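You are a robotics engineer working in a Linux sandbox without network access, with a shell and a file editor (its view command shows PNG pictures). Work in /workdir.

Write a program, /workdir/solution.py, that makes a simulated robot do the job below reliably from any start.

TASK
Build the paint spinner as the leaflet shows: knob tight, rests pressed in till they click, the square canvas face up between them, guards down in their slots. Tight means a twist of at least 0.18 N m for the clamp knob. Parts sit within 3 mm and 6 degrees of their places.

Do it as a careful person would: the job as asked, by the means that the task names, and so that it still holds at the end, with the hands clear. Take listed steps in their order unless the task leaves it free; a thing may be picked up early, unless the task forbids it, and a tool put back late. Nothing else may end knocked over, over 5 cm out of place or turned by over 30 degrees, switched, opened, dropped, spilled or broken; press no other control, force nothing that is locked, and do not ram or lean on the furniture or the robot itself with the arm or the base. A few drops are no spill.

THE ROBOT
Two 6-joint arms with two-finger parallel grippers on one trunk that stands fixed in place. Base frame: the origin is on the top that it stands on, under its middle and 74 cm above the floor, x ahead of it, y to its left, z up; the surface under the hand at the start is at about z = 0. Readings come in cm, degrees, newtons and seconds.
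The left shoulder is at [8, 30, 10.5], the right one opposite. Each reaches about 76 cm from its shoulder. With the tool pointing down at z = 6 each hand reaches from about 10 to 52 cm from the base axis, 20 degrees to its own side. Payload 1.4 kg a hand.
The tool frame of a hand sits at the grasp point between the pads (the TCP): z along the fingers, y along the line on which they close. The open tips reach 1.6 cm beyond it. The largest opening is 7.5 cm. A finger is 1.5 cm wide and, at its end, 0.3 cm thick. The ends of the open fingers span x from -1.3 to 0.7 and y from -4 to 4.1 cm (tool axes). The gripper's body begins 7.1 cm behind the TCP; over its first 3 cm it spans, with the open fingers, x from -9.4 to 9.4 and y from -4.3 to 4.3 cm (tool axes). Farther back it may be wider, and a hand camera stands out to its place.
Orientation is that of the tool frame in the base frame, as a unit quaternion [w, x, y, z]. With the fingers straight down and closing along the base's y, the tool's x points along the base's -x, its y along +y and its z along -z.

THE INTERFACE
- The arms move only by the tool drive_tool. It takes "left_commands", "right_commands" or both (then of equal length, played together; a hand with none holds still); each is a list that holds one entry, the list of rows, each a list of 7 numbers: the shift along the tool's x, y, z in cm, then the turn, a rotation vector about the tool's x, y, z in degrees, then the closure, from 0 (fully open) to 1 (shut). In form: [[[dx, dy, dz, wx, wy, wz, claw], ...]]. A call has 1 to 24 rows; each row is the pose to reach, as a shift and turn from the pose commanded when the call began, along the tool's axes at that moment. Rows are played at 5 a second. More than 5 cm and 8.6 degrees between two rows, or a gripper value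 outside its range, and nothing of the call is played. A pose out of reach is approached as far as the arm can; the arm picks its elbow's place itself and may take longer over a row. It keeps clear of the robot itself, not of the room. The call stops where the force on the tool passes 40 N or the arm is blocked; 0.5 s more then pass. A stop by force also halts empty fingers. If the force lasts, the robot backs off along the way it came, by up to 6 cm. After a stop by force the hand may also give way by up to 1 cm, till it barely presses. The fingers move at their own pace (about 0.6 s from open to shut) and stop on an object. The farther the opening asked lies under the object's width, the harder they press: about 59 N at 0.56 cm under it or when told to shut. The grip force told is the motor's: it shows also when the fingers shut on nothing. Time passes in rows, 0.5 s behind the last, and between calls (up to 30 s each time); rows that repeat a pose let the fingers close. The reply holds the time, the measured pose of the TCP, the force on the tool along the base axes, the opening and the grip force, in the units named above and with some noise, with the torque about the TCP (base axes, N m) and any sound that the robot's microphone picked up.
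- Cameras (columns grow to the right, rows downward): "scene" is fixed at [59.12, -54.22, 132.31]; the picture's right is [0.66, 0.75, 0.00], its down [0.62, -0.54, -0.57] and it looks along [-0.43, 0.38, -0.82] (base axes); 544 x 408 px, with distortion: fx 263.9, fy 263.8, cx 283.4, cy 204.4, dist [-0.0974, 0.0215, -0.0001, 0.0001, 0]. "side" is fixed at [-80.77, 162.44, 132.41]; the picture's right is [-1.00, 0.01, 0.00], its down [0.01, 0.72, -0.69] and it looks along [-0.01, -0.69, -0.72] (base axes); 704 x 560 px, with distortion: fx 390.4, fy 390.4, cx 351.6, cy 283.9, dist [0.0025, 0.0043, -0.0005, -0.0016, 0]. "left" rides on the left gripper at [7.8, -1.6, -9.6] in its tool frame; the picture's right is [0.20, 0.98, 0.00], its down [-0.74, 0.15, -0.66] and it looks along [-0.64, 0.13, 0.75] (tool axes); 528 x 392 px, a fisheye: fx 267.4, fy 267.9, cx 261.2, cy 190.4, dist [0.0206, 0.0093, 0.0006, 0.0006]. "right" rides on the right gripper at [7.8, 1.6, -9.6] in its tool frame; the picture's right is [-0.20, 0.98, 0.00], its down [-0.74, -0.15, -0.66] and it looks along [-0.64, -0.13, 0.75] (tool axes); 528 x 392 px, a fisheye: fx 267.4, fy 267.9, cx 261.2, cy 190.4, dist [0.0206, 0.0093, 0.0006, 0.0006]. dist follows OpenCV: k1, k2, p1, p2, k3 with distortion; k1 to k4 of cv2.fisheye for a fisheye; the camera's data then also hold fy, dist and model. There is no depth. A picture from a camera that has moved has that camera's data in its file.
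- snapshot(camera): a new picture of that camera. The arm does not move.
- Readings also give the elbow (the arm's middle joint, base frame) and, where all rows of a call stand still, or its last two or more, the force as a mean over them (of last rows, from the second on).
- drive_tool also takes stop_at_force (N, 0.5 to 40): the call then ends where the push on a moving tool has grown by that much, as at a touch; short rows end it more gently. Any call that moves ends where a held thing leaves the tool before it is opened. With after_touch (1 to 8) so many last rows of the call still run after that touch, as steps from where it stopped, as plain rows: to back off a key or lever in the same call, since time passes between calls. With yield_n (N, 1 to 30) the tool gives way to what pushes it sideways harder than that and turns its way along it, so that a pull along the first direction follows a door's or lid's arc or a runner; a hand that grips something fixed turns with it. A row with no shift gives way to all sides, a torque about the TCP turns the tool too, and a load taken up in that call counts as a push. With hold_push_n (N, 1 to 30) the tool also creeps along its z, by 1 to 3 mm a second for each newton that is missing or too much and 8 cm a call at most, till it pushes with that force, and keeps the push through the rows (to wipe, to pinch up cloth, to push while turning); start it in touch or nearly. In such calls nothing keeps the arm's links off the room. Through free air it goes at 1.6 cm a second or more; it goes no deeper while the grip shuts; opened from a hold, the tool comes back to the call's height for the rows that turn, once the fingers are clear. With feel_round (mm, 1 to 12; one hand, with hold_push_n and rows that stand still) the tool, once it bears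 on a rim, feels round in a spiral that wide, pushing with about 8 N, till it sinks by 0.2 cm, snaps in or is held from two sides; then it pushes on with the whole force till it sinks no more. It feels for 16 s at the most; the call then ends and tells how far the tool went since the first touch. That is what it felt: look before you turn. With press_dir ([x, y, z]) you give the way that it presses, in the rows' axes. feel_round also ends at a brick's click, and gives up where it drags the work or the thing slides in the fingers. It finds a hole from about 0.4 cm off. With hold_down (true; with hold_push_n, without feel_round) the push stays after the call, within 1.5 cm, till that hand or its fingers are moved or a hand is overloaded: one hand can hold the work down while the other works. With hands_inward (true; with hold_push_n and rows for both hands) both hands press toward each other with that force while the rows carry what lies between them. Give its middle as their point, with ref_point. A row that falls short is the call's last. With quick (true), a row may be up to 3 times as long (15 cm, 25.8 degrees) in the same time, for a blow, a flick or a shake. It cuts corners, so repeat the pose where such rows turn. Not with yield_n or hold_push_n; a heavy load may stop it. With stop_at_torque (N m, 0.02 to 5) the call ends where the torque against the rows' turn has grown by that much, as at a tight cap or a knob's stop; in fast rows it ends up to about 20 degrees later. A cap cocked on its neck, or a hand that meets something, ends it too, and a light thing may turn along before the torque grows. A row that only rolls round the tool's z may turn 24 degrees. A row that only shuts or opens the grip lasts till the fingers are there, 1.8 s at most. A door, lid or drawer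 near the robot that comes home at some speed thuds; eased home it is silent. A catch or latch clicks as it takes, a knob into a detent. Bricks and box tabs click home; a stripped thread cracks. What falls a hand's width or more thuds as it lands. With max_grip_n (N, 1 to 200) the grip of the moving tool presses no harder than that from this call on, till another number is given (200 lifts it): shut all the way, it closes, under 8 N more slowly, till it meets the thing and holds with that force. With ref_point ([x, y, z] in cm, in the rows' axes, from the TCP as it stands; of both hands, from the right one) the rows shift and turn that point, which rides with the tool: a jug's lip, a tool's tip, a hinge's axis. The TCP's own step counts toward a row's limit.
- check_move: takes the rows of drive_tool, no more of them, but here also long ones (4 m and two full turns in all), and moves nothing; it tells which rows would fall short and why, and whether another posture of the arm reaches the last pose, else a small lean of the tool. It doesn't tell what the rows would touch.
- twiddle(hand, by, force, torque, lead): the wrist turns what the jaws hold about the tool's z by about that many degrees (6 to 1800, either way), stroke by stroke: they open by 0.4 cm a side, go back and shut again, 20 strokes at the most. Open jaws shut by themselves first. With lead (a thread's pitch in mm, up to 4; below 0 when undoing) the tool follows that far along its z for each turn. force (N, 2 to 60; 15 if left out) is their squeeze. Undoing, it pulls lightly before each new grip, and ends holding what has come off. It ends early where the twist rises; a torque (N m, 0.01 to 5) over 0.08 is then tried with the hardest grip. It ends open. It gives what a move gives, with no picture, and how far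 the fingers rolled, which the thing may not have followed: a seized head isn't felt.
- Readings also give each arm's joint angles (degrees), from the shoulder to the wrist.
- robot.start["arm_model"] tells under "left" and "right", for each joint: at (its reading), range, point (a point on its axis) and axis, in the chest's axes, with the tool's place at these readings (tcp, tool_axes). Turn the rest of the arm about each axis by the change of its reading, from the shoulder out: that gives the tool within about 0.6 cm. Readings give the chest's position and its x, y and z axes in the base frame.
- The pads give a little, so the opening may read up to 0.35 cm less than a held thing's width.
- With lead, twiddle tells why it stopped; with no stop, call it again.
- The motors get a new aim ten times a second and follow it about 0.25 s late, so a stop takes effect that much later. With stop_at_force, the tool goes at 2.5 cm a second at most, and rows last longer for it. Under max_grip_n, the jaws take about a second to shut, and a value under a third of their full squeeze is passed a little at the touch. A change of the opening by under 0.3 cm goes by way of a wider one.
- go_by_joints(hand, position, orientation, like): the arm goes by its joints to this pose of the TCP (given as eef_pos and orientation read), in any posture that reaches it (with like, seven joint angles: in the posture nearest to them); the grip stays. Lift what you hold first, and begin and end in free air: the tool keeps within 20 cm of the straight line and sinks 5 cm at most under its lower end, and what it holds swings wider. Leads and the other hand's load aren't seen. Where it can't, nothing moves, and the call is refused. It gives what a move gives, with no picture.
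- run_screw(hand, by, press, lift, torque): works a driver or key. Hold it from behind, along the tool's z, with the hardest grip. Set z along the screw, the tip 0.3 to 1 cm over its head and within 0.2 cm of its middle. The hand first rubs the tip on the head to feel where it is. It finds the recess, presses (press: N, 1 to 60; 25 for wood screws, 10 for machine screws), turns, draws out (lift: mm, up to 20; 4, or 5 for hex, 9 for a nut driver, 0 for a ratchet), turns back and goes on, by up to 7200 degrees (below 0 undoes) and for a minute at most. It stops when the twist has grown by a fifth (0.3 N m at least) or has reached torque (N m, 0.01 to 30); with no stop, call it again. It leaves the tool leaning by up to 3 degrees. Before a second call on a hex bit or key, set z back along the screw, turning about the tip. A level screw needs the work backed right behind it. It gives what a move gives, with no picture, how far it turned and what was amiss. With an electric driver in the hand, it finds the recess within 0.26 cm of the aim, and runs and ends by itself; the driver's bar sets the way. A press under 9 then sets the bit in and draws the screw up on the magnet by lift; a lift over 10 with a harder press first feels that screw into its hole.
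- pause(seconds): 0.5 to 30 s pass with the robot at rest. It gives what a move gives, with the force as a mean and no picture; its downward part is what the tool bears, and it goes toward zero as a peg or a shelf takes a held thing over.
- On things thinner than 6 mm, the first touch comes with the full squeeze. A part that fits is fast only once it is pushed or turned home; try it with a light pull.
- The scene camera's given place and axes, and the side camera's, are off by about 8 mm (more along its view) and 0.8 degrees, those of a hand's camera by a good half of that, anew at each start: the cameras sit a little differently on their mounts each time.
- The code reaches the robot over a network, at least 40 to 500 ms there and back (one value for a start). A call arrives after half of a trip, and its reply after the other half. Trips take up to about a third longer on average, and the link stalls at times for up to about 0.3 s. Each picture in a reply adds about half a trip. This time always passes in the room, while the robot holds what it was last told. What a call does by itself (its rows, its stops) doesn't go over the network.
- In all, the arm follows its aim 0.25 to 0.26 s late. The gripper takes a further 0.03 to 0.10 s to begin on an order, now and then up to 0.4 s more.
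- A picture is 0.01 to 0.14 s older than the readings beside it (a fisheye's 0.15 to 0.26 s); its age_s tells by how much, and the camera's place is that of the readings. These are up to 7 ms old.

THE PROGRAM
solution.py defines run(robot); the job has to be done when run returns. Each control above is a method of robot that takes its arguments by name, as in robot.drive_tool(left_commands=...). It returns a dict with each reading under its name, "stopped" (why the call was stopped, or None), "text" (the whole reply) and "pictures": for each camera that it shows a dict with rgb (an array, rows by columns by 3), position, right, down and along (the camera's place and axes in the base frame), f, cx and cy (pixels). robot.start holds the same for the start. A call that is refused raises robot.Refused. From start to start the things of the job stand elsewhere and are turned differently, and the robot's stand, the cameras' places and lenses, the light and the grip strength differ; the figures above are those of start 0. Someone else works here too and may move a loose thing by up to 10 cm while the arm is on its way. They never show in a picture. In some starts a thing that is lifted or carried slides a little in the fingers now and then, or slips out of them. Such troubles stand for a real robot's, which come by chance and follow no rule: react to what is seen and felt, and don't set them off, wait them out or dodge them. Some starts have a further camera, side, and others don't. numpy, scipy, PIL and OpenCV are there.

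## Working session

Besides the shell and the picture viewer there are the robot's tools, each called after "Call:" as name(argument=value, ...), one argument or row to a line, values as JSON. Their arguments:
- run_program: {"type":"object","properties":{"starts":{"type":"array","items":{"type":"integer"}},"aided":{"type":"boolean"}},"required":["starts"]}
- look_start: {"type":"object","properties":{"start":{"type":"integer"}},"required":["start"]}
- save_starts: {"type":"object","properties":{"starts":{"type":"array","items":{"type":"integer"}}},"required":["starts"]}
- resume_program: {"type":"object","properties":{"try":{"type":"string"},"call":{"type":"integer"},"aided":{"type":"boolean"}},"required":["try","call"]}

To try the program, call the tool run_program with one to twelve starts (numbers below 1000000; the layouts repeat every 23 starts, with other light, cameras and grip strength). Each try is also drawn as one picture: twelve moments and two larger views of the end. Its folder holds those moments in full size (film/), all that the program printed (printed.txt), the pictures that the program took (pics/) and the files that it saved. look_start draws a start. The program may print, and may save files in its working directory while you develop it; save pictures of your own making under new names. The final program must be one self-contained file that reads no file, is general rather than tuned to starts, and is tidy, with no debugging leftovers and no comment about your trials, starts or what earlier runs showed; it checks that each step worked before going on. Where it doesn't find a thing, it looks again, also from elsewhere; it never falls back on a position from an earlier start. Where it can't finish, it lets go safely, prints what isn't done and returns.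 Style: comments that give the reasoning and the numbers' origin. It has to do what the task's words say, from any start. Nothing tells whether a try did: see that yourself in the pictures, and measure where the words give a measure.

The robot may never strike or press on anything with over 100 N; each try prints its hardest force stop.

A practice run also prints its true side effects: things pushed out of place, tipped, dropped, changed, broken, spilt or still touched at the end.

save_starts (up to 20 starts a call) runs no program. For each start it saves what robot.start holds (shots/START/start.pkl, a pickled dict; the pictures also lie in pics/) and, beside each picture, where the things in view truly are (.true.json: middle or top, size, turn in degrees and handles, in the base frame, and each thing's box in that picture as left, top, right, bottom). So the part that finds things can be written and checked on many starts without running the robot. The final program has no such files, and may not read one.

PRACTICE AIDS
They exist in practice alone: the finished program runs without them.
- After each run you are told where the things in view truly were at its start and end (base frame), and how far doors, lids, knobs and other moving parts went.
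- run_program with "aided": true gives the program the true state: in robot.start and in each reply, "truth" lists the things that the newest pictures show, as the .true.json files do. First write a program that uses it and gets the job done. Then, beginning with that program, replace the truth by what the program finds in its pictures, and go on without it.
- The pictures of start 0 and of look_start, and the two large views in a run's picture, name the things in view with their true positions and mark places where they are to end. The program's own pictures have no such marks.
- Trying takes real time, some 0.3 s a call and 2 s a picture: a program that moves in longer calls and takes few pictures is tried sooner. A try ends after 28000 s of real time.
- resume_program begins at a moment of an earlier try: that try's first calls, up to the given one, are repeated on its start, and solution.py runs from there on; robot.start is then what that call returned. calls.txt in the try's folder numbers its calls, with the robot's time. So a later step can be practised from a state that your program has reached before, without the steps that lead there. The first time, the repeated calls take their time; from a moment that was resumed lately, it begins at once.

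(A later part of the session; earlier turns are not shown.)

```bash
cd /workdir && cat dev/src/10_geom.py dev/src/20_arm.py
```

```text
"""Builds the paint spinner: bearing, spacer, bearing, hub, black arm, orange arm,
knob, four rests, canvas, four guards.

Lengths are in cm, angles in degrees and forces in newtons, in the robot's base frame.
"""
import contextlib
import functools
import heapq
import itertools

import cv2
import numpy as np
from scipy import ndimage
from scipy.optimize import least_squares
from scipy.spatial.distance import cdist
from scipy.spatial.transform import Rotation

UP = np.array([0.0, 0.0, 1.0])


class Trouble(Exception):
    """A step did not work; the text says what was seen or felt."""


class Lost(Trouble):
    """A part is not where it was: it has been moved, or has slipped from the fingers."""


class OutOfReach(Trouble):
    """The robot would not go all the way to a pose."""


# ---------------------------------------------------------------- geometry
# A pose is a 4 x 4 matrix. All helpers take stacks of them as well.

def turn(axis, angle):
    """The pose that turns about coordinate axis 0, 1 or 2."""
    a = np.radians(angle)
    pose = np.zeros(np.shape(a) + (4, 4)) + np.eye(4)
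    i, j = (axis + 1) % 3, (axis + 2) % 3
    pose[..., i, i] = pose[..., j, j] = np.cos(a)
    pose[..., j, i] = np.sin(a)
    pose[..., i, j] = -np.sin(a)
    return pose


def shift(vector):
    pose = np.zeros(np.shape(vector)[:-1] + (4, 4)) + np.eye(4)
    pose[..., :3, 3] = vector
    return pose


def twist(six):
    """The pose made of a shift and a rotation vector."""
    pose = shift(six[:3])
    pose[:3, :3] = cv2.Rodrigues(np.radians(six[3:]))[0]
    return pose


def untwist(pose):
    return np.r_[pose[:3, 3], Rotation.from_matrix(pose[:3, :3]).as_rotvec(degrees=True)]


def inverse(pose):
    return np.linalg.inv(pose)


def place(pose, points):
    """Points given in the frame of a pose, in the frame around it."""
    if np.ndim(points) == 1:
        return pose[..., :3, :3] @ np.asarray(points, float) + pose[..., :3, 3]
    return points @ np.swapaxes(pose[..., :3, :3], -1, -2) + pose[..., None, :3, 3]


def norm(vectors):
    return np.sqrt(np.einsum("...i,...i", vectors, vectors))


def unit(vectors):
    return vectors / (norm(vectors)[..., None] + 1e-12)


def wrap(angle, period=360):
    return (angle + period / 2) % period - period / 2


def heading(vector):
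    return np.degrees(np.arctan2(vector[..., 1], vector[..., 0]))


def tilt(pose):
    """How far the z axis of a pose is from straight up."""
    return np.degrees(np.arccos(np.clip(pose[..., 2, 2], -1, 1)))


def upright(point, yaw=0.0):
    return shift(point) @ turn(2, yaw)


def flattened(pose):
    """The upright pose on the bench under a pose."""
    return upright(pose[:3, 3] * [1, 1, 0], heading(pose[:3, 0]))


def between(a, b, share):
    return a @ twist(share * untwist(inverse(a) @ b))


def grid(*axes):
    """All combinations of the values given, one in each row."""
    return np.stack(np.meshgrid(*axes, indexing="ij"), -1).reshape(-1, len(axes)).astype(float)


def hand_down(yaw, lean=0.0, toward=0.0):
    """The tool pointing down, its camera facing `yaw`, then leant to point `toward`."""
    return turn(2, toward) @ turn(1, -lean) @ turn(2, yaw - toward) @ turn(1, 180)


def solve(residuals, start, rounds=6):
    """Gauss-Newton steps; returns the solution and its information matrix."""
    x = np.array(start, float)
    for _ in range(rounds):
        r = residuals(x)
        jac = np.array([residuals(x + 1e-4 * e) - r for e in np.eye(len(x))]).T / 1e-4
        step = np.linalg.lstsq(jac, -r, rcond=None)[0]
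        x += step
        if np.abs(step).max() < 2e-3:
            break
    return x, jac.T @ jac


class Solid:
    """A box or an upright cylinder about the origin of a pose, to be kept clear of."""

    def __init__(self, pose, half, is_round=False):
        self.pose, self.half, self.is_round = pose, np.array(half, float), is_round
        self.inward = inverse(pose)

    @classmethod
    def spanning(cls, low, high, frame=np.eye(4)):
        low, high = np.array(low, float), np.array(high, float)
        return cls(frame @ shift((low + high) / 2), np.abs(high - low) / 2)

    def distance(self, points):
        x, y, z = np.abs(np.moveaxis(place(self.inward, points), -1, 0))
        beyond = [np.sqrt(x * x + y * y) - self.half[0]] if self.is_round else [x - self.half[0], y - self.half[1]]
        beyond.append(z - self.half[2])
        return np.sqrt(sum(np.maximum(d, 0) ** 2 for d in beyond)) + np.minimum(functools.reduce(np.maximum, beyond), 0)

    def hides(self, eye, points):
        a = place(self.inward, eye)
        d = place(self.inward, points) - a + 1e-9
        near, far = (-self.half - a) / d, (self.half - a) / d
        enter, leave = np.minimum(near, far).max(-1), np.maximum(near, far).min(-1)
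        return (enter < leave) & (enter < 1) & (leave > 0)


# -------------------------------------------------------------- kinematics
# The links are those of robot.start["arm_model"], with its idle third joint left out
# and the left arm's mirrored joints counted in the sense of the right arm's.

SIDE = {"left": 1, "right": -1}
LINKS = np.array([[6, 0, 10.5], [2, 0, 0], [0, 0, 26.404], [24.5, 0, 6], [0, 0, -7.4], [0, 0, 0]])
SHOULDER_Y = 30.0
TCP = np.array([4.4, 0, 16.63])
Q_MIN = np.array([-148, -88, 2, -88, -88, -118.0])
Q_MAX = np.array([148, 118, 175, 88, 88, 118.0])


def chain(hand, q, link_errors=0.0):
    """The frames of the six joints and, last, that of the tool."""
    links = LINKS + link_errors
    turns = (turn(2, q[..., 0]), turn(1, q[..., 1]), turn(1, q[..., 2] - 90), turn(1, q[..., 3] - 90),
             turn(0, -q[..., 4]), turn(1, 180) @ turn(2, q[..., 5]))
    frames = [shift([0, SHOULDER_Y * SIDE[hand], 0])]
    for link, joint in zip(links, turns):
        frames.append(frames[-1] @ shift(link) @ joint)
    return frames[1:] + [frames[-1] @ shift(TCP)]


def joints_of(hand, pose):
    """The elbow-up joint angles that read as this tool pose; NaN out of reach."""
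    wrist = place(pose, -TCP) - LINKS[0] - [0, SHOULDER_Y * SIDE[hand], 0]
    swing = heading(wrist)
    local = turn(2, -swing) @ pose
    sideways = np.degrees(np.arcsin(np.clip(-local[..., 1, 2], -1, 1)))
    pitch = np.arctan2(-local[..., 0, 2], -local[..., 2, 2])
    rolled = turn(1, 180) @ turn(0, sideways) @ turn(1, -np.degrees(pitch)) @ local
    out = norm(wrist[..., :2]) - LINKS[1, 0] - LINKS[4, 2] * np.sin(pitch)
    high = wrist[..., 2] - LINKS[4, 2] * np.cos(pitch)
    upper, fore = norm(LINKS[2]), norm(LINKS[3])
    c = (out ** 2 + high ** 2 - upper ** 2 - fore ** 2) / (2 * upper * fore)
    bend = np.arccos(np.where(np.abs(c) <= 1, c, np.nan))
    shoulder = np.degrees(np.arctan2(out, high) - np.arctan2(fore * np.sin(bend), upper + fore * c))
    elbow = np.degrees(bend + np.arctan2(LINKS[3, 2], LINKS[3, 0]))
    return np.stack([swing, shoulder, elbow, np.degrees(pitch) + 180 - shoulder - elbow, sideways,
                     heading(rolled[..., :3, 0])], -1)


def sag(q):
    """How far gravity bends each joint beyond its reading: the moments of the links' weights (N m)
    times the joints' give (degrees to the N m), as fitted to hand-camera pictures."""
    upper, fore, wrist = np.radians(np.cumsum(q[..., 1:4], -1) - [0, 13.8, 0]).T
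    moments = np.cumsum([1.6 * np.sin(wrist), 5.1 * np.sin(fore), 8.6 * np.sin(upper)], 0)[::-1].T
    return moments * [0.046, 0.04, 0.19] @ np.eye(3, 6, 1)


def room_in_joints(q):
    """Degrees left to the nearest joint stop; negative out of reach."""
    return np.nan_to_num(np.minimum(q - Q_MIN, Q_MAX - q).min(-1), nan=-99)


@functools.lru_cache(maxsize=None)
def hand_balls(hand, opening):
    """The hand as balls (x, y, z, radius) in the tool frame: the two wedge-shaped fingers (FINGER_EDGES,
    and a heel behind those) at one or several openings, the gripper's body, the camera and the wrist."""
    balls = []
    for z in (1.42, 0.7, -0.2, -1.2, -2.4, -3.6, -4.9, -6):
        r = np.interp(z, [-7, -4.9, -1.2, 1.4], [1.3, 1.2, 0.4, 0.18])
        back = np.interp(z, [-6, -4.9, 1.4], [-9.8, -6.5, -0.75])
        for x in np.linspace(back + r, 0.58 - r, int((0.58 - back) / (0.7 + r)) + 1):
            balls += [(x, s * (width / 2 + r), z, r) for s, width in grid([-1, 1], np.unique(opening))]
    balls += [(x, y, -8.6, 1.6) for x, y in grid([-8, -5.6, -3.2, -0.8], [-2.8, 0, 2.8])]
    y = -1.6 * SIDE[hand]
    balls += [(7.9, y, -9.7, 2.3), (4.6, y / 2, -12.3, 1.5), (1.5, 0, -14, 1.5)]
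    balls += [(-4.4, 0, -12, 3.4), (-4.4, 0, -16.6, 4.4)]
    return np.array(balls)


# ------------------------------------------------------------------ an arm

# What is wrong with an arm's readings, as one vector: six joint offsets, a shift of each
# link (the first moves the whole arm) and the shift and turn of the camera on its mount.
# The spreads follow the task's figures: 2 to 6 degrees at the hand, 4 mm at the camera.
OFFSETS, LINK_ERRORS, MOUNT_ERROR = slice(0, 6), slice(6, 24), slice(24, 30)
ERROR_SPREAD = np.r_[0.4, 0.4, 0.6, 3, 2.5, 3, 0.9, 0.9, 0.25, [0.12] * 15, 0.45, 0.3, 0.45, [0.3] * 3]
# How far each joint trails its command by friction, in the direction that it last went.
FRICTION = np.array([0.1, 0.18, 0.15, 0.42, 0.45, 0.45])
# How far each joint gives way, in degrees to the N m, from its readings while the hand pushes.
GIVE = np.array([0.25, 0.26, 0.25, 2.1, 2.1, 2.1])
FULL_OPEN = 7.5
NO_LOAD = np.zeros((0, 4))
# The scene camera's mast stands on a round foot between the shoulders and leans back.
MAST = [Solid(shift(5 * UP), [5.5, 5.5, 5], True),
        Solid.spanning([-3.5, -3.5, 0], [3.5, 3.5, 90], shift(5 * UP) @ turn(1, -18))]


def camera_mount(hand):
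    """The hand camera in the tool frame, as the task gives it (right, down, along)."""
    s = SIDE[hand]
    pose = shift([7.82, -1.62 * s, -9.6])
    axes = [[0.2029 * s, -0.7388, -0.6427], [0.9792, 0.153 * s, 0.1332 * s], [0, -0.6564, 0.7544]]
    pose[:3, :3] = Rotation.from_matrix(axes).as_matrix()
    return pose


class Arm:
    """Moves one arm by true poses: its readings are corrected by `errors`."""

    def __init__(self, robot, hand, solids):
        self.robot, self.hand, self.solids = robot, hand, solids
        self.other, self.parked, self.coarse, self.caution = None, None, [None], 0.0
        self.errors = np.zeros(len(ERROR_SPREAD))
        self.colour_cast = np.zeros(2)
        self.foot = LINKS[0] * [1, 0, 0] + [0, SHOULDER_Y * SIDE[hand], 0]
        self.load = NO_LOAD
        self.is_busy = self.is_adrift = self.heard_click = False
        self.opening = FULL_OPEN
        self.take_readings(robot.start)
        self.read_mount = inverse(chain(hand, self.q)[-1]) @ pose_of_picture(robot.start["pictures"][hand])
        self.command = self.aim = self.q
        self.last_way = np.zeros(6)
        self.droop = np.zeros(6)

    # Readings and model

    def take_readings(self, reply):
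        self.reply = reply
        a, s = reply[self.hand + "_joint angles"], -SIDE[self.hand]
        rough = np.array([s * a[0], a[1], a[3], a[4], s * (a[5] - 90), s * a[6]])
        # The angles come rounded to 0.1 degree; the finer position makes up for that.
        tip = np.array(reply[self.hand + "_eef_pos"])
        self.q = solve(lambda q: np.r_[(q - rough) / 0.03, (chain(self.hand, q)[-1][:3, 3] - tip) / 0.01],
                       rough, 1)[0]
        self.width = reply[self.hand + "_grip_width"]
        self.force = np.array(reply.get(self.hand + "_mean force", reply[self.hand + "_wrist_force"]))
        self.torque = np.array(reply[self.hand + "_wrist_torque"])
        self.heard_click |= "snap" in reply["text"] or "click" in reply["text"]

    def frames(self, q, errors=None):
        e = self.errors if errors is None else errors
        return chain(self.hand, q + e[OFFSETS] + sag(q), e[LINK_ERRORS].reshape(6, 3))

    def tool(self, q=None):
        return self.frames(self.q if q is None else q)[-1]

    def mount(self, errors=None):
        return camera_mount(self.hand) @ twist((self.errors if errors is None else errors)[MOUNT_ERROR])

    def joints_for(self, pose):
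        """The readings at which the tool truly has this pose."""
        back = shift(-self.errors[LINK_ERRORS][:3])
        wanted = joints_of(self.hand, back @ pose)
        q = wanted - self.errors[OFFSETS] - sag(wanted)
        return q + wanted - joints_of(self.hand, back @ self.tool(q))

    @property
    def down(self):
        """Straight down, in the axes of the next call's rows."""
        return (-chain(self.hand, self.command)[-1][2, :3]).tolist()

    def jacobian(self, q, point=(0, 0, 0)):
        """How a point of the tool moves, in cm for a degree of each joint."""
        here = place(self.tool(q), np.array(point))
        return (place(self.tool(q + 0.01 * np.eye(6)), np.array(point)) - here).T / 0.01

    # Keeping clear

    def balls(self, q, opening=None, load=None, as_read=False):
        """Centres and radii of balls that cover upper arm and forearm (12), the fifth joint's motor,
        which stands out 10 cm in front of the wrist (2), then hand and load."""
        f = chain(self.hand, q) if as_read else self.frames(q)
        held = np.vstack([hand_balls(self.hand, max(self.width, self.opening) if opening is None else opening),
                          self.load if load is None else load])
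        upper = np.outer(np.linspace(0.2, 1, 5), LINKS[2])
        fore = np.c_[np.linspace(0, 24.5, 7), np.zeros(7), np.full(7, 6.0)]
        motor = np.array([[4, 0, -3.5], [7.3, 0, -7.4]])
        centres = np.concatenate([place(f[1], upper), place(f[2], fore), place(f[3], motor), place(f[6], held[:, :3])], -2)
        return centres, np.r_[4, 3.6, 3.6, 4.2, 5.5, 5.2, 4.6, 3.6, 3.4, 3.4, 3.8, 4.6, 4, 4.4, held[:, 3]]

    def trunk(self, q):
        """Foot, shoulder, its motor and upper arm as boxes, fitted to where the robot keeps clear of itself."""
        f = chain(self.hand, q)
        return [Solid(shift(self.foot), [1.65, 9.1, 4.3]), Solid(f[0] @ shift([-1.5, 0, -2.5]), [3.9, 2.2, 6.5]),
                Solid(f[1], [2.8, 2.7, 2.8]), Solid(f[1] @ shift(13 * UP), [2.4, 1.5, 15])]

    def leeway(self, q, opening, other_q):
        """How far the hand is from where the robot, going by its readings, refuses to come nearer to
        itself. Against the robot's own shapes the large balls are 1 cm too large."""
        centres, radii = self.balls(q, opening, NO_LOAD, as_read=True)
        centres, radii = centres[..., 11:, :], (radii - (radii > 1.4))[11:]
        middle = centres.reshape(-1, 3).mean(0)
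        extent = norm(centres - middle).max() + 10
        kept_off = [(solid, margin) for solids, margin in ((self.other.trunk(other_q), 2.7), (MAST, 1.8))
                    for solid in solids if solid.distance(middle) < extent] + [(solid, 2.2) for solid in self.trunk(q)]
        return np.min([(solid.distance(centres) - radii).min(-1) - margin for solid, margin in kept_off], 0) - self.caution

    def clearance(self, q, opening=None, load=None, ignore=(), other_q=None):
        """The least distance to the room, the parts and the robot, with the other arm at `other_q` or where it is."""
        is_in_reach, q = room_in_joints(q) > 0.7, np.nan_to_num(q)
        other_q = self.other.q if other_q is None else other_q
        centres, radii = self.balls(q, opening, load)
        gaps = self.leeway(q, opening, other_q)
        middle = centres[..., 12:, :].reshape(-1, 3).mean(0)
        extent = (norm(centres - middle) + radii)[centres[..., 2] - radii < 20].max(initial=0)
        for name, solid in self.solids.items():
            is_near = solid.half.max() > 15 or solid.distance(middle) < extent + 5
            if is_near and not name.startswith(tuple(ignore)):
                gaps = np.minimum(gaps, (solid.distance(centres) - radii).min(-1))
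        if "other arm" not in ignore:
            gaps = np.minimum(gaps, self.other.gap_to(centres, radii, other_q))
        # With the wrist over the shoulder's axis, the robot may swing the whole arm round.
        wrist = place(turn(2, -q[..., 0]), chain(self.hand, q)[5][..., None, :3, 3] - self.foot)
        return np.where(is_in_reach & (wrist[..., 0, 0] > 10), gaps, -99)

    def gap_to(self, centres, radii, q=None):
        """The distance from this arm, taken as fewer and larger balls, to the other arm's balls."""
        q = self.q if q is None else q
        if self.coarse[0] is not q:
            own, sizes = self.balls(q)
            kept = []
            for i in np.argsort(-sizes):
                if np.all(norm(own[i] - own[kept]) + sizes[i] > np.maximum(sizes[kept], 1.0) + 0.5):
                    kept.append(i)
            self.coarse = q, own[kept], np.maximum(sizes[kept], 1.0) + 0.5
        _, own, sizes = self.coarse
        gaps = cdist(centres.reshape(-1, 3), own) - sizes
        return (gaps.min(1).reshape(centres.shape[:-1]) - radii).min(-1)

    def hides(self, eye, points):
        """Whether this arm is in the way between the other hand's camera and each point."""
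        centres, radii = self.balls(self.q, self.width, NO_LOAD)
        offsets = centres - eye
        ahead, away = unit(points - eye) @ np.swapaxes(offsets, -1, -2), norm(offsets)[..., None, :]
        along = np.clip(ahead, 0, norm(points - eye)[..., None] - 0.3)
        return (away ** 2 - 2 * along * ahead + along ** 2 < (radii + 0.3) ** 2).any(-1) & (away.min(-1) > 3)

    def find_way(self, goal, opening, margin, attempts=70):
        """Corners of a free way in joint space, from two trees grown toward each other, or None.
        Close to either end the way may be as near to things as that end is."""
        ends = np.array([self.aim, goal])
        end_tips = self.tool(ends)[:, :3, 3]
        end_gaps = np.array([self.clearance(np.clip(self.aim, Q_MIN + 1, Q_MAX - 1)) - 0.4,
                             self.clearance(goal, opening) - 0.15])

        def free(a, b):
            q = np.clip(np.linspace(a, b, int(np.abs(b - a).max() / 2.5) + 3), Q_MIN + 1, Q_MAX - 1)
            away = norm(self.tool(q)[:, None, :3, 3] - end_tips)
            gaps = self.clearance(q)
            if opening is not None:
                gaps = np.where(away[:, 0] < away[:, 1], gaps, self.clearance(q, opening))
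            return np.all(gaps >= np.minimum(margin, (end_gaps + 0.2 * away).min(1)))

        rng = np.random.default_rng(attempts)
        trees = [[[ends[0]]], [[ends[1]]]]
        if free(*ends):
            return list(ends)
        for attempt in range(attempts):
            via = ends[0] + rng.uniform(-0.1, 1.1) * (ends[1] - ends[0])
            via += rng.normal([0, -8, -4, -10, 0, 0], np.array([5, 8, 8, 12, 10, 15]) * (1 + attempt % 100 / 20))
            if attempt % 4 == 3:
                via = ends[attempt // 4 % 2] + rng.normal([0, -2, -3, -2, 0, 0], 4)
            via = np.clip(via, Q_MIN + 2, Q_MAX - 2)
            found = []
            for tree in trees:
                nearest = min(tree, key=lambda branch: norm(branch[-1] - via))
                for branch in [tree[0]] + [nearest] * (nearest is not tree[0]):
                    if free(branch[-1], via):
                        tree.append(branch + [via])
                        found.append(branch)
                        break
            if len(found) == 2:
                return found[0] + [via] + found[1][::-1]
        return None

    # Moving

    def send(self, commands, openings=None, **options):
        """Plays joint commands as rows. Returns whether a stop that `options` ask for ended them."""
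        openings = np.broadcast_to(self.opening if openings is None else openings, len(commands))
        path = np.vstack([self.command, np.clip(commands, Q_MIN + 0.1, Q_MAX - 0.1)])
        counts = np.ceil(self.rows_needed(path, 4.7, 8.2) / (3 if "quick" in options else 1) + 1e-9).astype(int)
        commands = np.vstack([np.linspace(a, b, count + 1)[1:] for a, b, count in zip(path, path[1:], counts)])
        openings = np.repeat(openings, counts)
        # Twenty rows of 8 degrees stay under the half turn that a rotation vector can hold.
        for first in range(0, len(commands), 20):
            part = commands[first:first + 20]
            self.take_readings(self.robot.drive_tool(**self.rows(part, openings[first:first + 20]), **options))
            stopped = self.reply["stopped"]
            if stopped:
                self.forget_command()
                if "left the tool" in stopped:
                    raise Lost(stopped)
                if not options.keys() & {"stop_at_force", "stop_at_torque", "feel_round"}:
                    raise Trouble(stopped)
                return True
            if "out of reach" in self.reply["text"]:
                self.forget_command()
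                if "would meet" in self.reply["text"]:
                    self.back_off()
                    raise OutOfReach(f"the {self.hand} arm would meet the robot")
                # A command that only lies a little beyond a joint's stop does no harm.
                if np.abs(commands[-1] - self.q).max() > 6:
                    raise OutOfReach(f"the {self.hand} arm falls short of a pose")
        return False

    def back_off(self):
        """At the limit that the robot keeps to itself it refuses most moves, so the hand steps right away from it."""
        q = self.joints_for(shift(unit(grid([-1, 0, 1], [-1, 0, 1], [0.3, 1]))) @ self.tool())
        step = q[(self.leeway(np.nan_to_num(q), None, self.other.q) + 0.5 * self.clearance(q)).argmax()] - self.q
        self.take_readings(self.robot.drive_tool(**self.rows(self.command + np.outer([1, 1], np.nan_to_num(step)), [self.opening] * 2)))
        self.forget_command()

    def rows(self, commands, openings):
        """Joint commands as an argument for drive_tool. The last one becomes the present command."""
        poses = inverse(chain(self.hand, self.command)[-1]) @ chain(self.hand, commands)[-1]
        claws = np.clip(1 - np.array(openings) / FULL_OPEN, 0, 1)
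        self.command, self.opening = commands[-1], float(openings[-1])
        return {self.hand + "_commands": [[[*untwist(pose).tolist(), float(claw)] for pose, claw in zip(poses, claws)]]}

    def rows_needed(self, path, step, angle):
        """For each leg of a path, how many rows of `step` cm and `angle` degrees it is long."""
        poses = chain(self.hand, path)[-1]
        moves = inverse(poses[:-1]) @ poses[1:]
        angles = np.degrees(Rotation.from_matrix(moves[:, :3, :3]).magnitude())
        return np.maximum(norm(moves[:, :3, 3]) / step, angles / angle)

    def forget_command(self):
        """After a stop the robot's command is known only roughly: from the readings and what the hand bears."""
        self.aim, self.last_way, self.droop, self.is_adrift = self.q, np.zeros(6), np.zeros(6), True
        self.command = self.q + self.pushing(-self.force)

    def pushing(self, force):
        """What to add to the joints' commands for the fingertips to push with this force."""
        return GIVE * np.degrees(force @ self.jacobian(self.aim, UP)) / 100

    def follow(self, path, rest=0, openings=None, **options):
        """Goes through joint angles, leading each joint by its friction so that it keeps up."""
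        commands = []
        for q in path:
            self.last_way = np.clip(self.last_way + (q - self.aim) / 0.08, -1, 1)
            self.aim = q
            commands.append(q + self.droop + FRICTION * self.last_way)
        return self.send(np.array(commands + commands[-1:] * rest), openings, **options)

    def paced(self, path, step):
        """Rows along a finely sampled path, at most `step` cm or 7 degrees each, eased at both ends."""
        rows = np.maximum(self.rows_needed(path, step, min(6.8, 4 * step)), np.abs(np.diff(path, axis=0)).max(1) / 10)
        done = np.r_[0, np.cumsum(rows + 1e-9)]
        pace = np.r_[0.35, 0.7, np.ones(max(0, int(np.ceil(done[-1] - 2)))), 0.65, 0.3]
        at = np.cumsum(pace) / pace.sum() * done[-1]
        return np.stack([np.interp(at, done, joint) for joint in path.T], -1)

    def travel(self, goal, opening=None, rest=0, then=(), requests=2):
        """Goes to joint angles by a free way. The other arm is asked to fold up if it is near
        them or near the postures to follow, or if no roomy way works at once."""
        if self.is_adrift:
            self.accept_position()
        if self.other.gap_to(*self.balls(np.array([goal, *then]))).min() < 3:
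            self.other.park(requests - 1)
        for margin, attempts in ((2.5, 60), (2.5, 70), (1.2, 150), (0.4, 400)):
            way = self.find_way(goal, opening, margin, attempts)
            try:
                if way:
                    return self.pass_along(way, opening, rest)
            except OutOfReach:
                self.accept_position()
                self.caution += 0.4
            self.other.park(requests - 1)
        raise OutOfReach(f"there is no free way for the {self.hand} arm")

    def pass_along(self, way, opening, rest):
        """Slower with a load, so that it keeps its seat. The fingers go to their new opening where they have most room."""
        rows = self.paced(np.vstack([np.linspace(a, b, 30) for a, b in zip(way, way[1:])]), 2.8 if len(self.load) else 4.0)
        if opening is not None:
            room = self.clearance(rows, tuple(np.linspace(self.width, opening, 5).round(1))).clip(max=2)
            room = ndimage.minimum_filter1d(room, 4, origin=-2)
            opening = np.where(np.arange(len(rows) + rest) < room.argmax(), self.opening, opening)
        self.follow(rows, rest, opening)

    def park(self, requests=1):
        """Folds the arm up, unless it holds something."""
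        if requests >= 0 and not self.is_busy and not len(self.load) and np.abs(self.aim - self.parked).max() > 3:
            self.travel(self.parked, requests=requests)

    def straight(self, pose, step=1.0, rest=0, opening=None, **options):
        """Takes the tool to a pose along a line."""
        start = self.tool(self.aim)
        path = self.joints_for(np.array([between(start, pose, s) for s in np.linspace(0, 1, 13)]))
        if room_in_joints(path).min() < -3:
            raise Trouble(f"a straight move leaves the {self.hand} arm's reach")
        return self.follow(self.paced(path, step), rest, opening, **options)

    def settle(self, pose, point=(0, 0, 0), within=0.06, rounds=4):
        """Brings a point of the tool over where it would be at `pose`, going by the readings.
        The three big joints stick and jump on small steps, so the wrist does the last 4 mm."""
        point = np.array(point, float)
        for _ in range(rounds):
            miss = place(pose, point) - place(self.tool(), point)
            if norm(miss[:2]) < within and abs(miss[2]) < 0.3:
                break
            jac, step = self.jacobian(self.q, point), np.zeros(6)
            if norm(miss[:2]) > 0.4 or abs(miss[2]) > 0.3:
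                step[:3] = np.linalg.solve(jac[:, :3], miss)
            else:
                use = jac[:2, 3:5]
                step[3:5] = np.linalg.solve(use.T @ use + 0.004 * np.eye(2), use.T @ miss[:2])
                step[np.abs(step) * norm(jac[:2].T) < 0.03] = 0
            self.accept_position()
            self.follow(np.linspace(self.q, self.q + step, 4)[1:], 2)
        self.accept_position()

    def accept_position(self):
        """In free air, puts what the arm is off its aim down to droop, which later moves make up for.
        After a stop it is put down to the command instead, since only friction parts that from the readings."""
        if self.is_adrift:
            self.command, self.droop, self.is_adrift = self.q + FRICTION * self.last_way, np.zeros(6), False
        else:
            self.droop = np.clip(self.droop + self.aim - self.q, -4, 4)
        self.aim = self.q

    def ease(self):
        """Takes the push off the hand, so that it does not jump when the fingers open."""
        self.aim, self.last_way = self.q, np.zeros(6)
        self.follow([self.q], 1)

    def retreat(self, distance, rise=0.0):
        """Draws the hand back along its fingers, and upward, as far as reach and room allow."""
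        shares = np.linspace(0, 1, 9)[:, None] * UP
        tools = shift(rise * shares) @ self.tool(self.aim) @ shift(-distance * shares)
        gaps = self.clearance(self.joints_for(tools), self.opening)
        gaps -= min(gaps[0], 0.3)
        last = np.flatnonzero((gaps >= 0) & (np.minimum.accumulate(gaps) > -0.6))[-1]
        if last:
            self.straight(tools[last], 0.8, 2)
        self.accept_position()

    def grip(self, opening, force=200):
        self.send(np.array([self.command] * 2), opening, max_grip_n=force)
        return self.width

    def look(self):
        """A picture from this hand. It is 0.2 s old, about the age of the last readings, so its
        joint angles are taken as the mean of those and the ones that come with it."""
        picture = self.robot.snapshot(camera=self.hand)["pictures"][self.hand]
        q = joints_of(self.hand, pose_of_picture(picture) @ inverse(self.read_mount))
        return self.view_of(picture, (q + self.q) / 2 if np.abs(q - self.q).max() < 0.5 else q)

    def view_of(self, picture, q):
        return View(picture, self, q)
```

Call:
resume_program(
  try="025_start95",
  call=454,
  aided=true,
)

```text
start 95: the program ran to its end; ended at 1057 s after 1 calls; force stops 0; side effects: spin arm high is still touched; spin rest is still touched; picture: runs/026_start95/film.png
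truly, at the start (base frame, cm): spinner base middle [37.9, -5.6, 3.8], turned -90.0 degrees; ball bearing middle [17.3, 3.3, 1.2], turned -94.0 degrees; ball bearing middle [30.7, -42.1, 0.4], turned 88.0 degrees; brass spacer middle [12.3, 1.3, 0.7], turned 29.0 degrees; spinner hub middle [14.8, -34.3, 3.1], turned 111.0 degrees; black spinner arm middle [15.6, 4.6, 0.6], turned 91.0 degrees; orange spinner arm middle [23.3, 19.5, 0.6], turned -86.0 degrees; square canvas middle [46.8, -33.0, 4.2], turned -87.0 degrees; splash guard middle [45.2, 25.8, 7.5], turned -24.0 degrees; splash guard middle [43.6, 22.1, 7.5], turned -24.0 degrees; splash guard middle [42.0, 18.4, 7.5], turned -24.0 degrees; splash guard middle [40.4, 14.8, 7.5], turned -24.0 degrees; clamp knob middle [35.0, -36.3, 2.2], turned -24.0 degrees; canvas rest middle [24.1, -30.4, 2.2], turned 92.0 degrees; canvas rest middle [29.9, -30.2, 2.2], turned 92.0 degrees; canvas rest middle [24.3, -36.2, 2.2], turned 92.0 degrees
truly, at the end (base frame, cm): spinner base middle [37.9, -5.6, 3.8], turned -90.0 degrees; spinner hub middle [38.0, -5.6, 6.0], turned -76.0 degrees; black spinner arm middle [38.1, -5.7, 7.1], turned 5.0 degrees; orange spinner arm middle [38.1, -5.7, 7.1], turned -86.0 degrees; square canvas middle [46.8, -33.0, 4.2], turned -87.0 degrees; splash guard middle [45.2, 25.8, 7.5], turned -24.0 degrees; splash guard middle [43.6, 22.1, 7.5], turned -24.0 degrees; splash guard middle [42.0, 18.4, 7.5], turned -24.0 degrees; splash guard middle [40.4, 14.8, 7.5], turned -24.0 degrees; clamp knob middle [38.0, -5.6, 8.6], turned -1.0 degrees; canvas rest middle [24.1, -30.4, 2.2], turned 92.0 degrees; canvas rest middle [38.1, -13.4, 9.5], turned 153.0 degrees; canvas rest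 middle [24.3, -36.2, 2.2], turned 92.0 degrees; canvas rest middle [30.1, -36.0, 2.2], turned 92.0 degrees; guard stand middle [42.8, 20.3, 2.0], turned -114.0 degrees; spinner parts board middle [30.3, -29.8, 0.6], turned -88.0 degrees
[ 0.72 -0.54] (7.5, 0, -86.0) [ 0. -6.  8.] 16.8  False [': [-0.11, -0.3, -0.02]']
```

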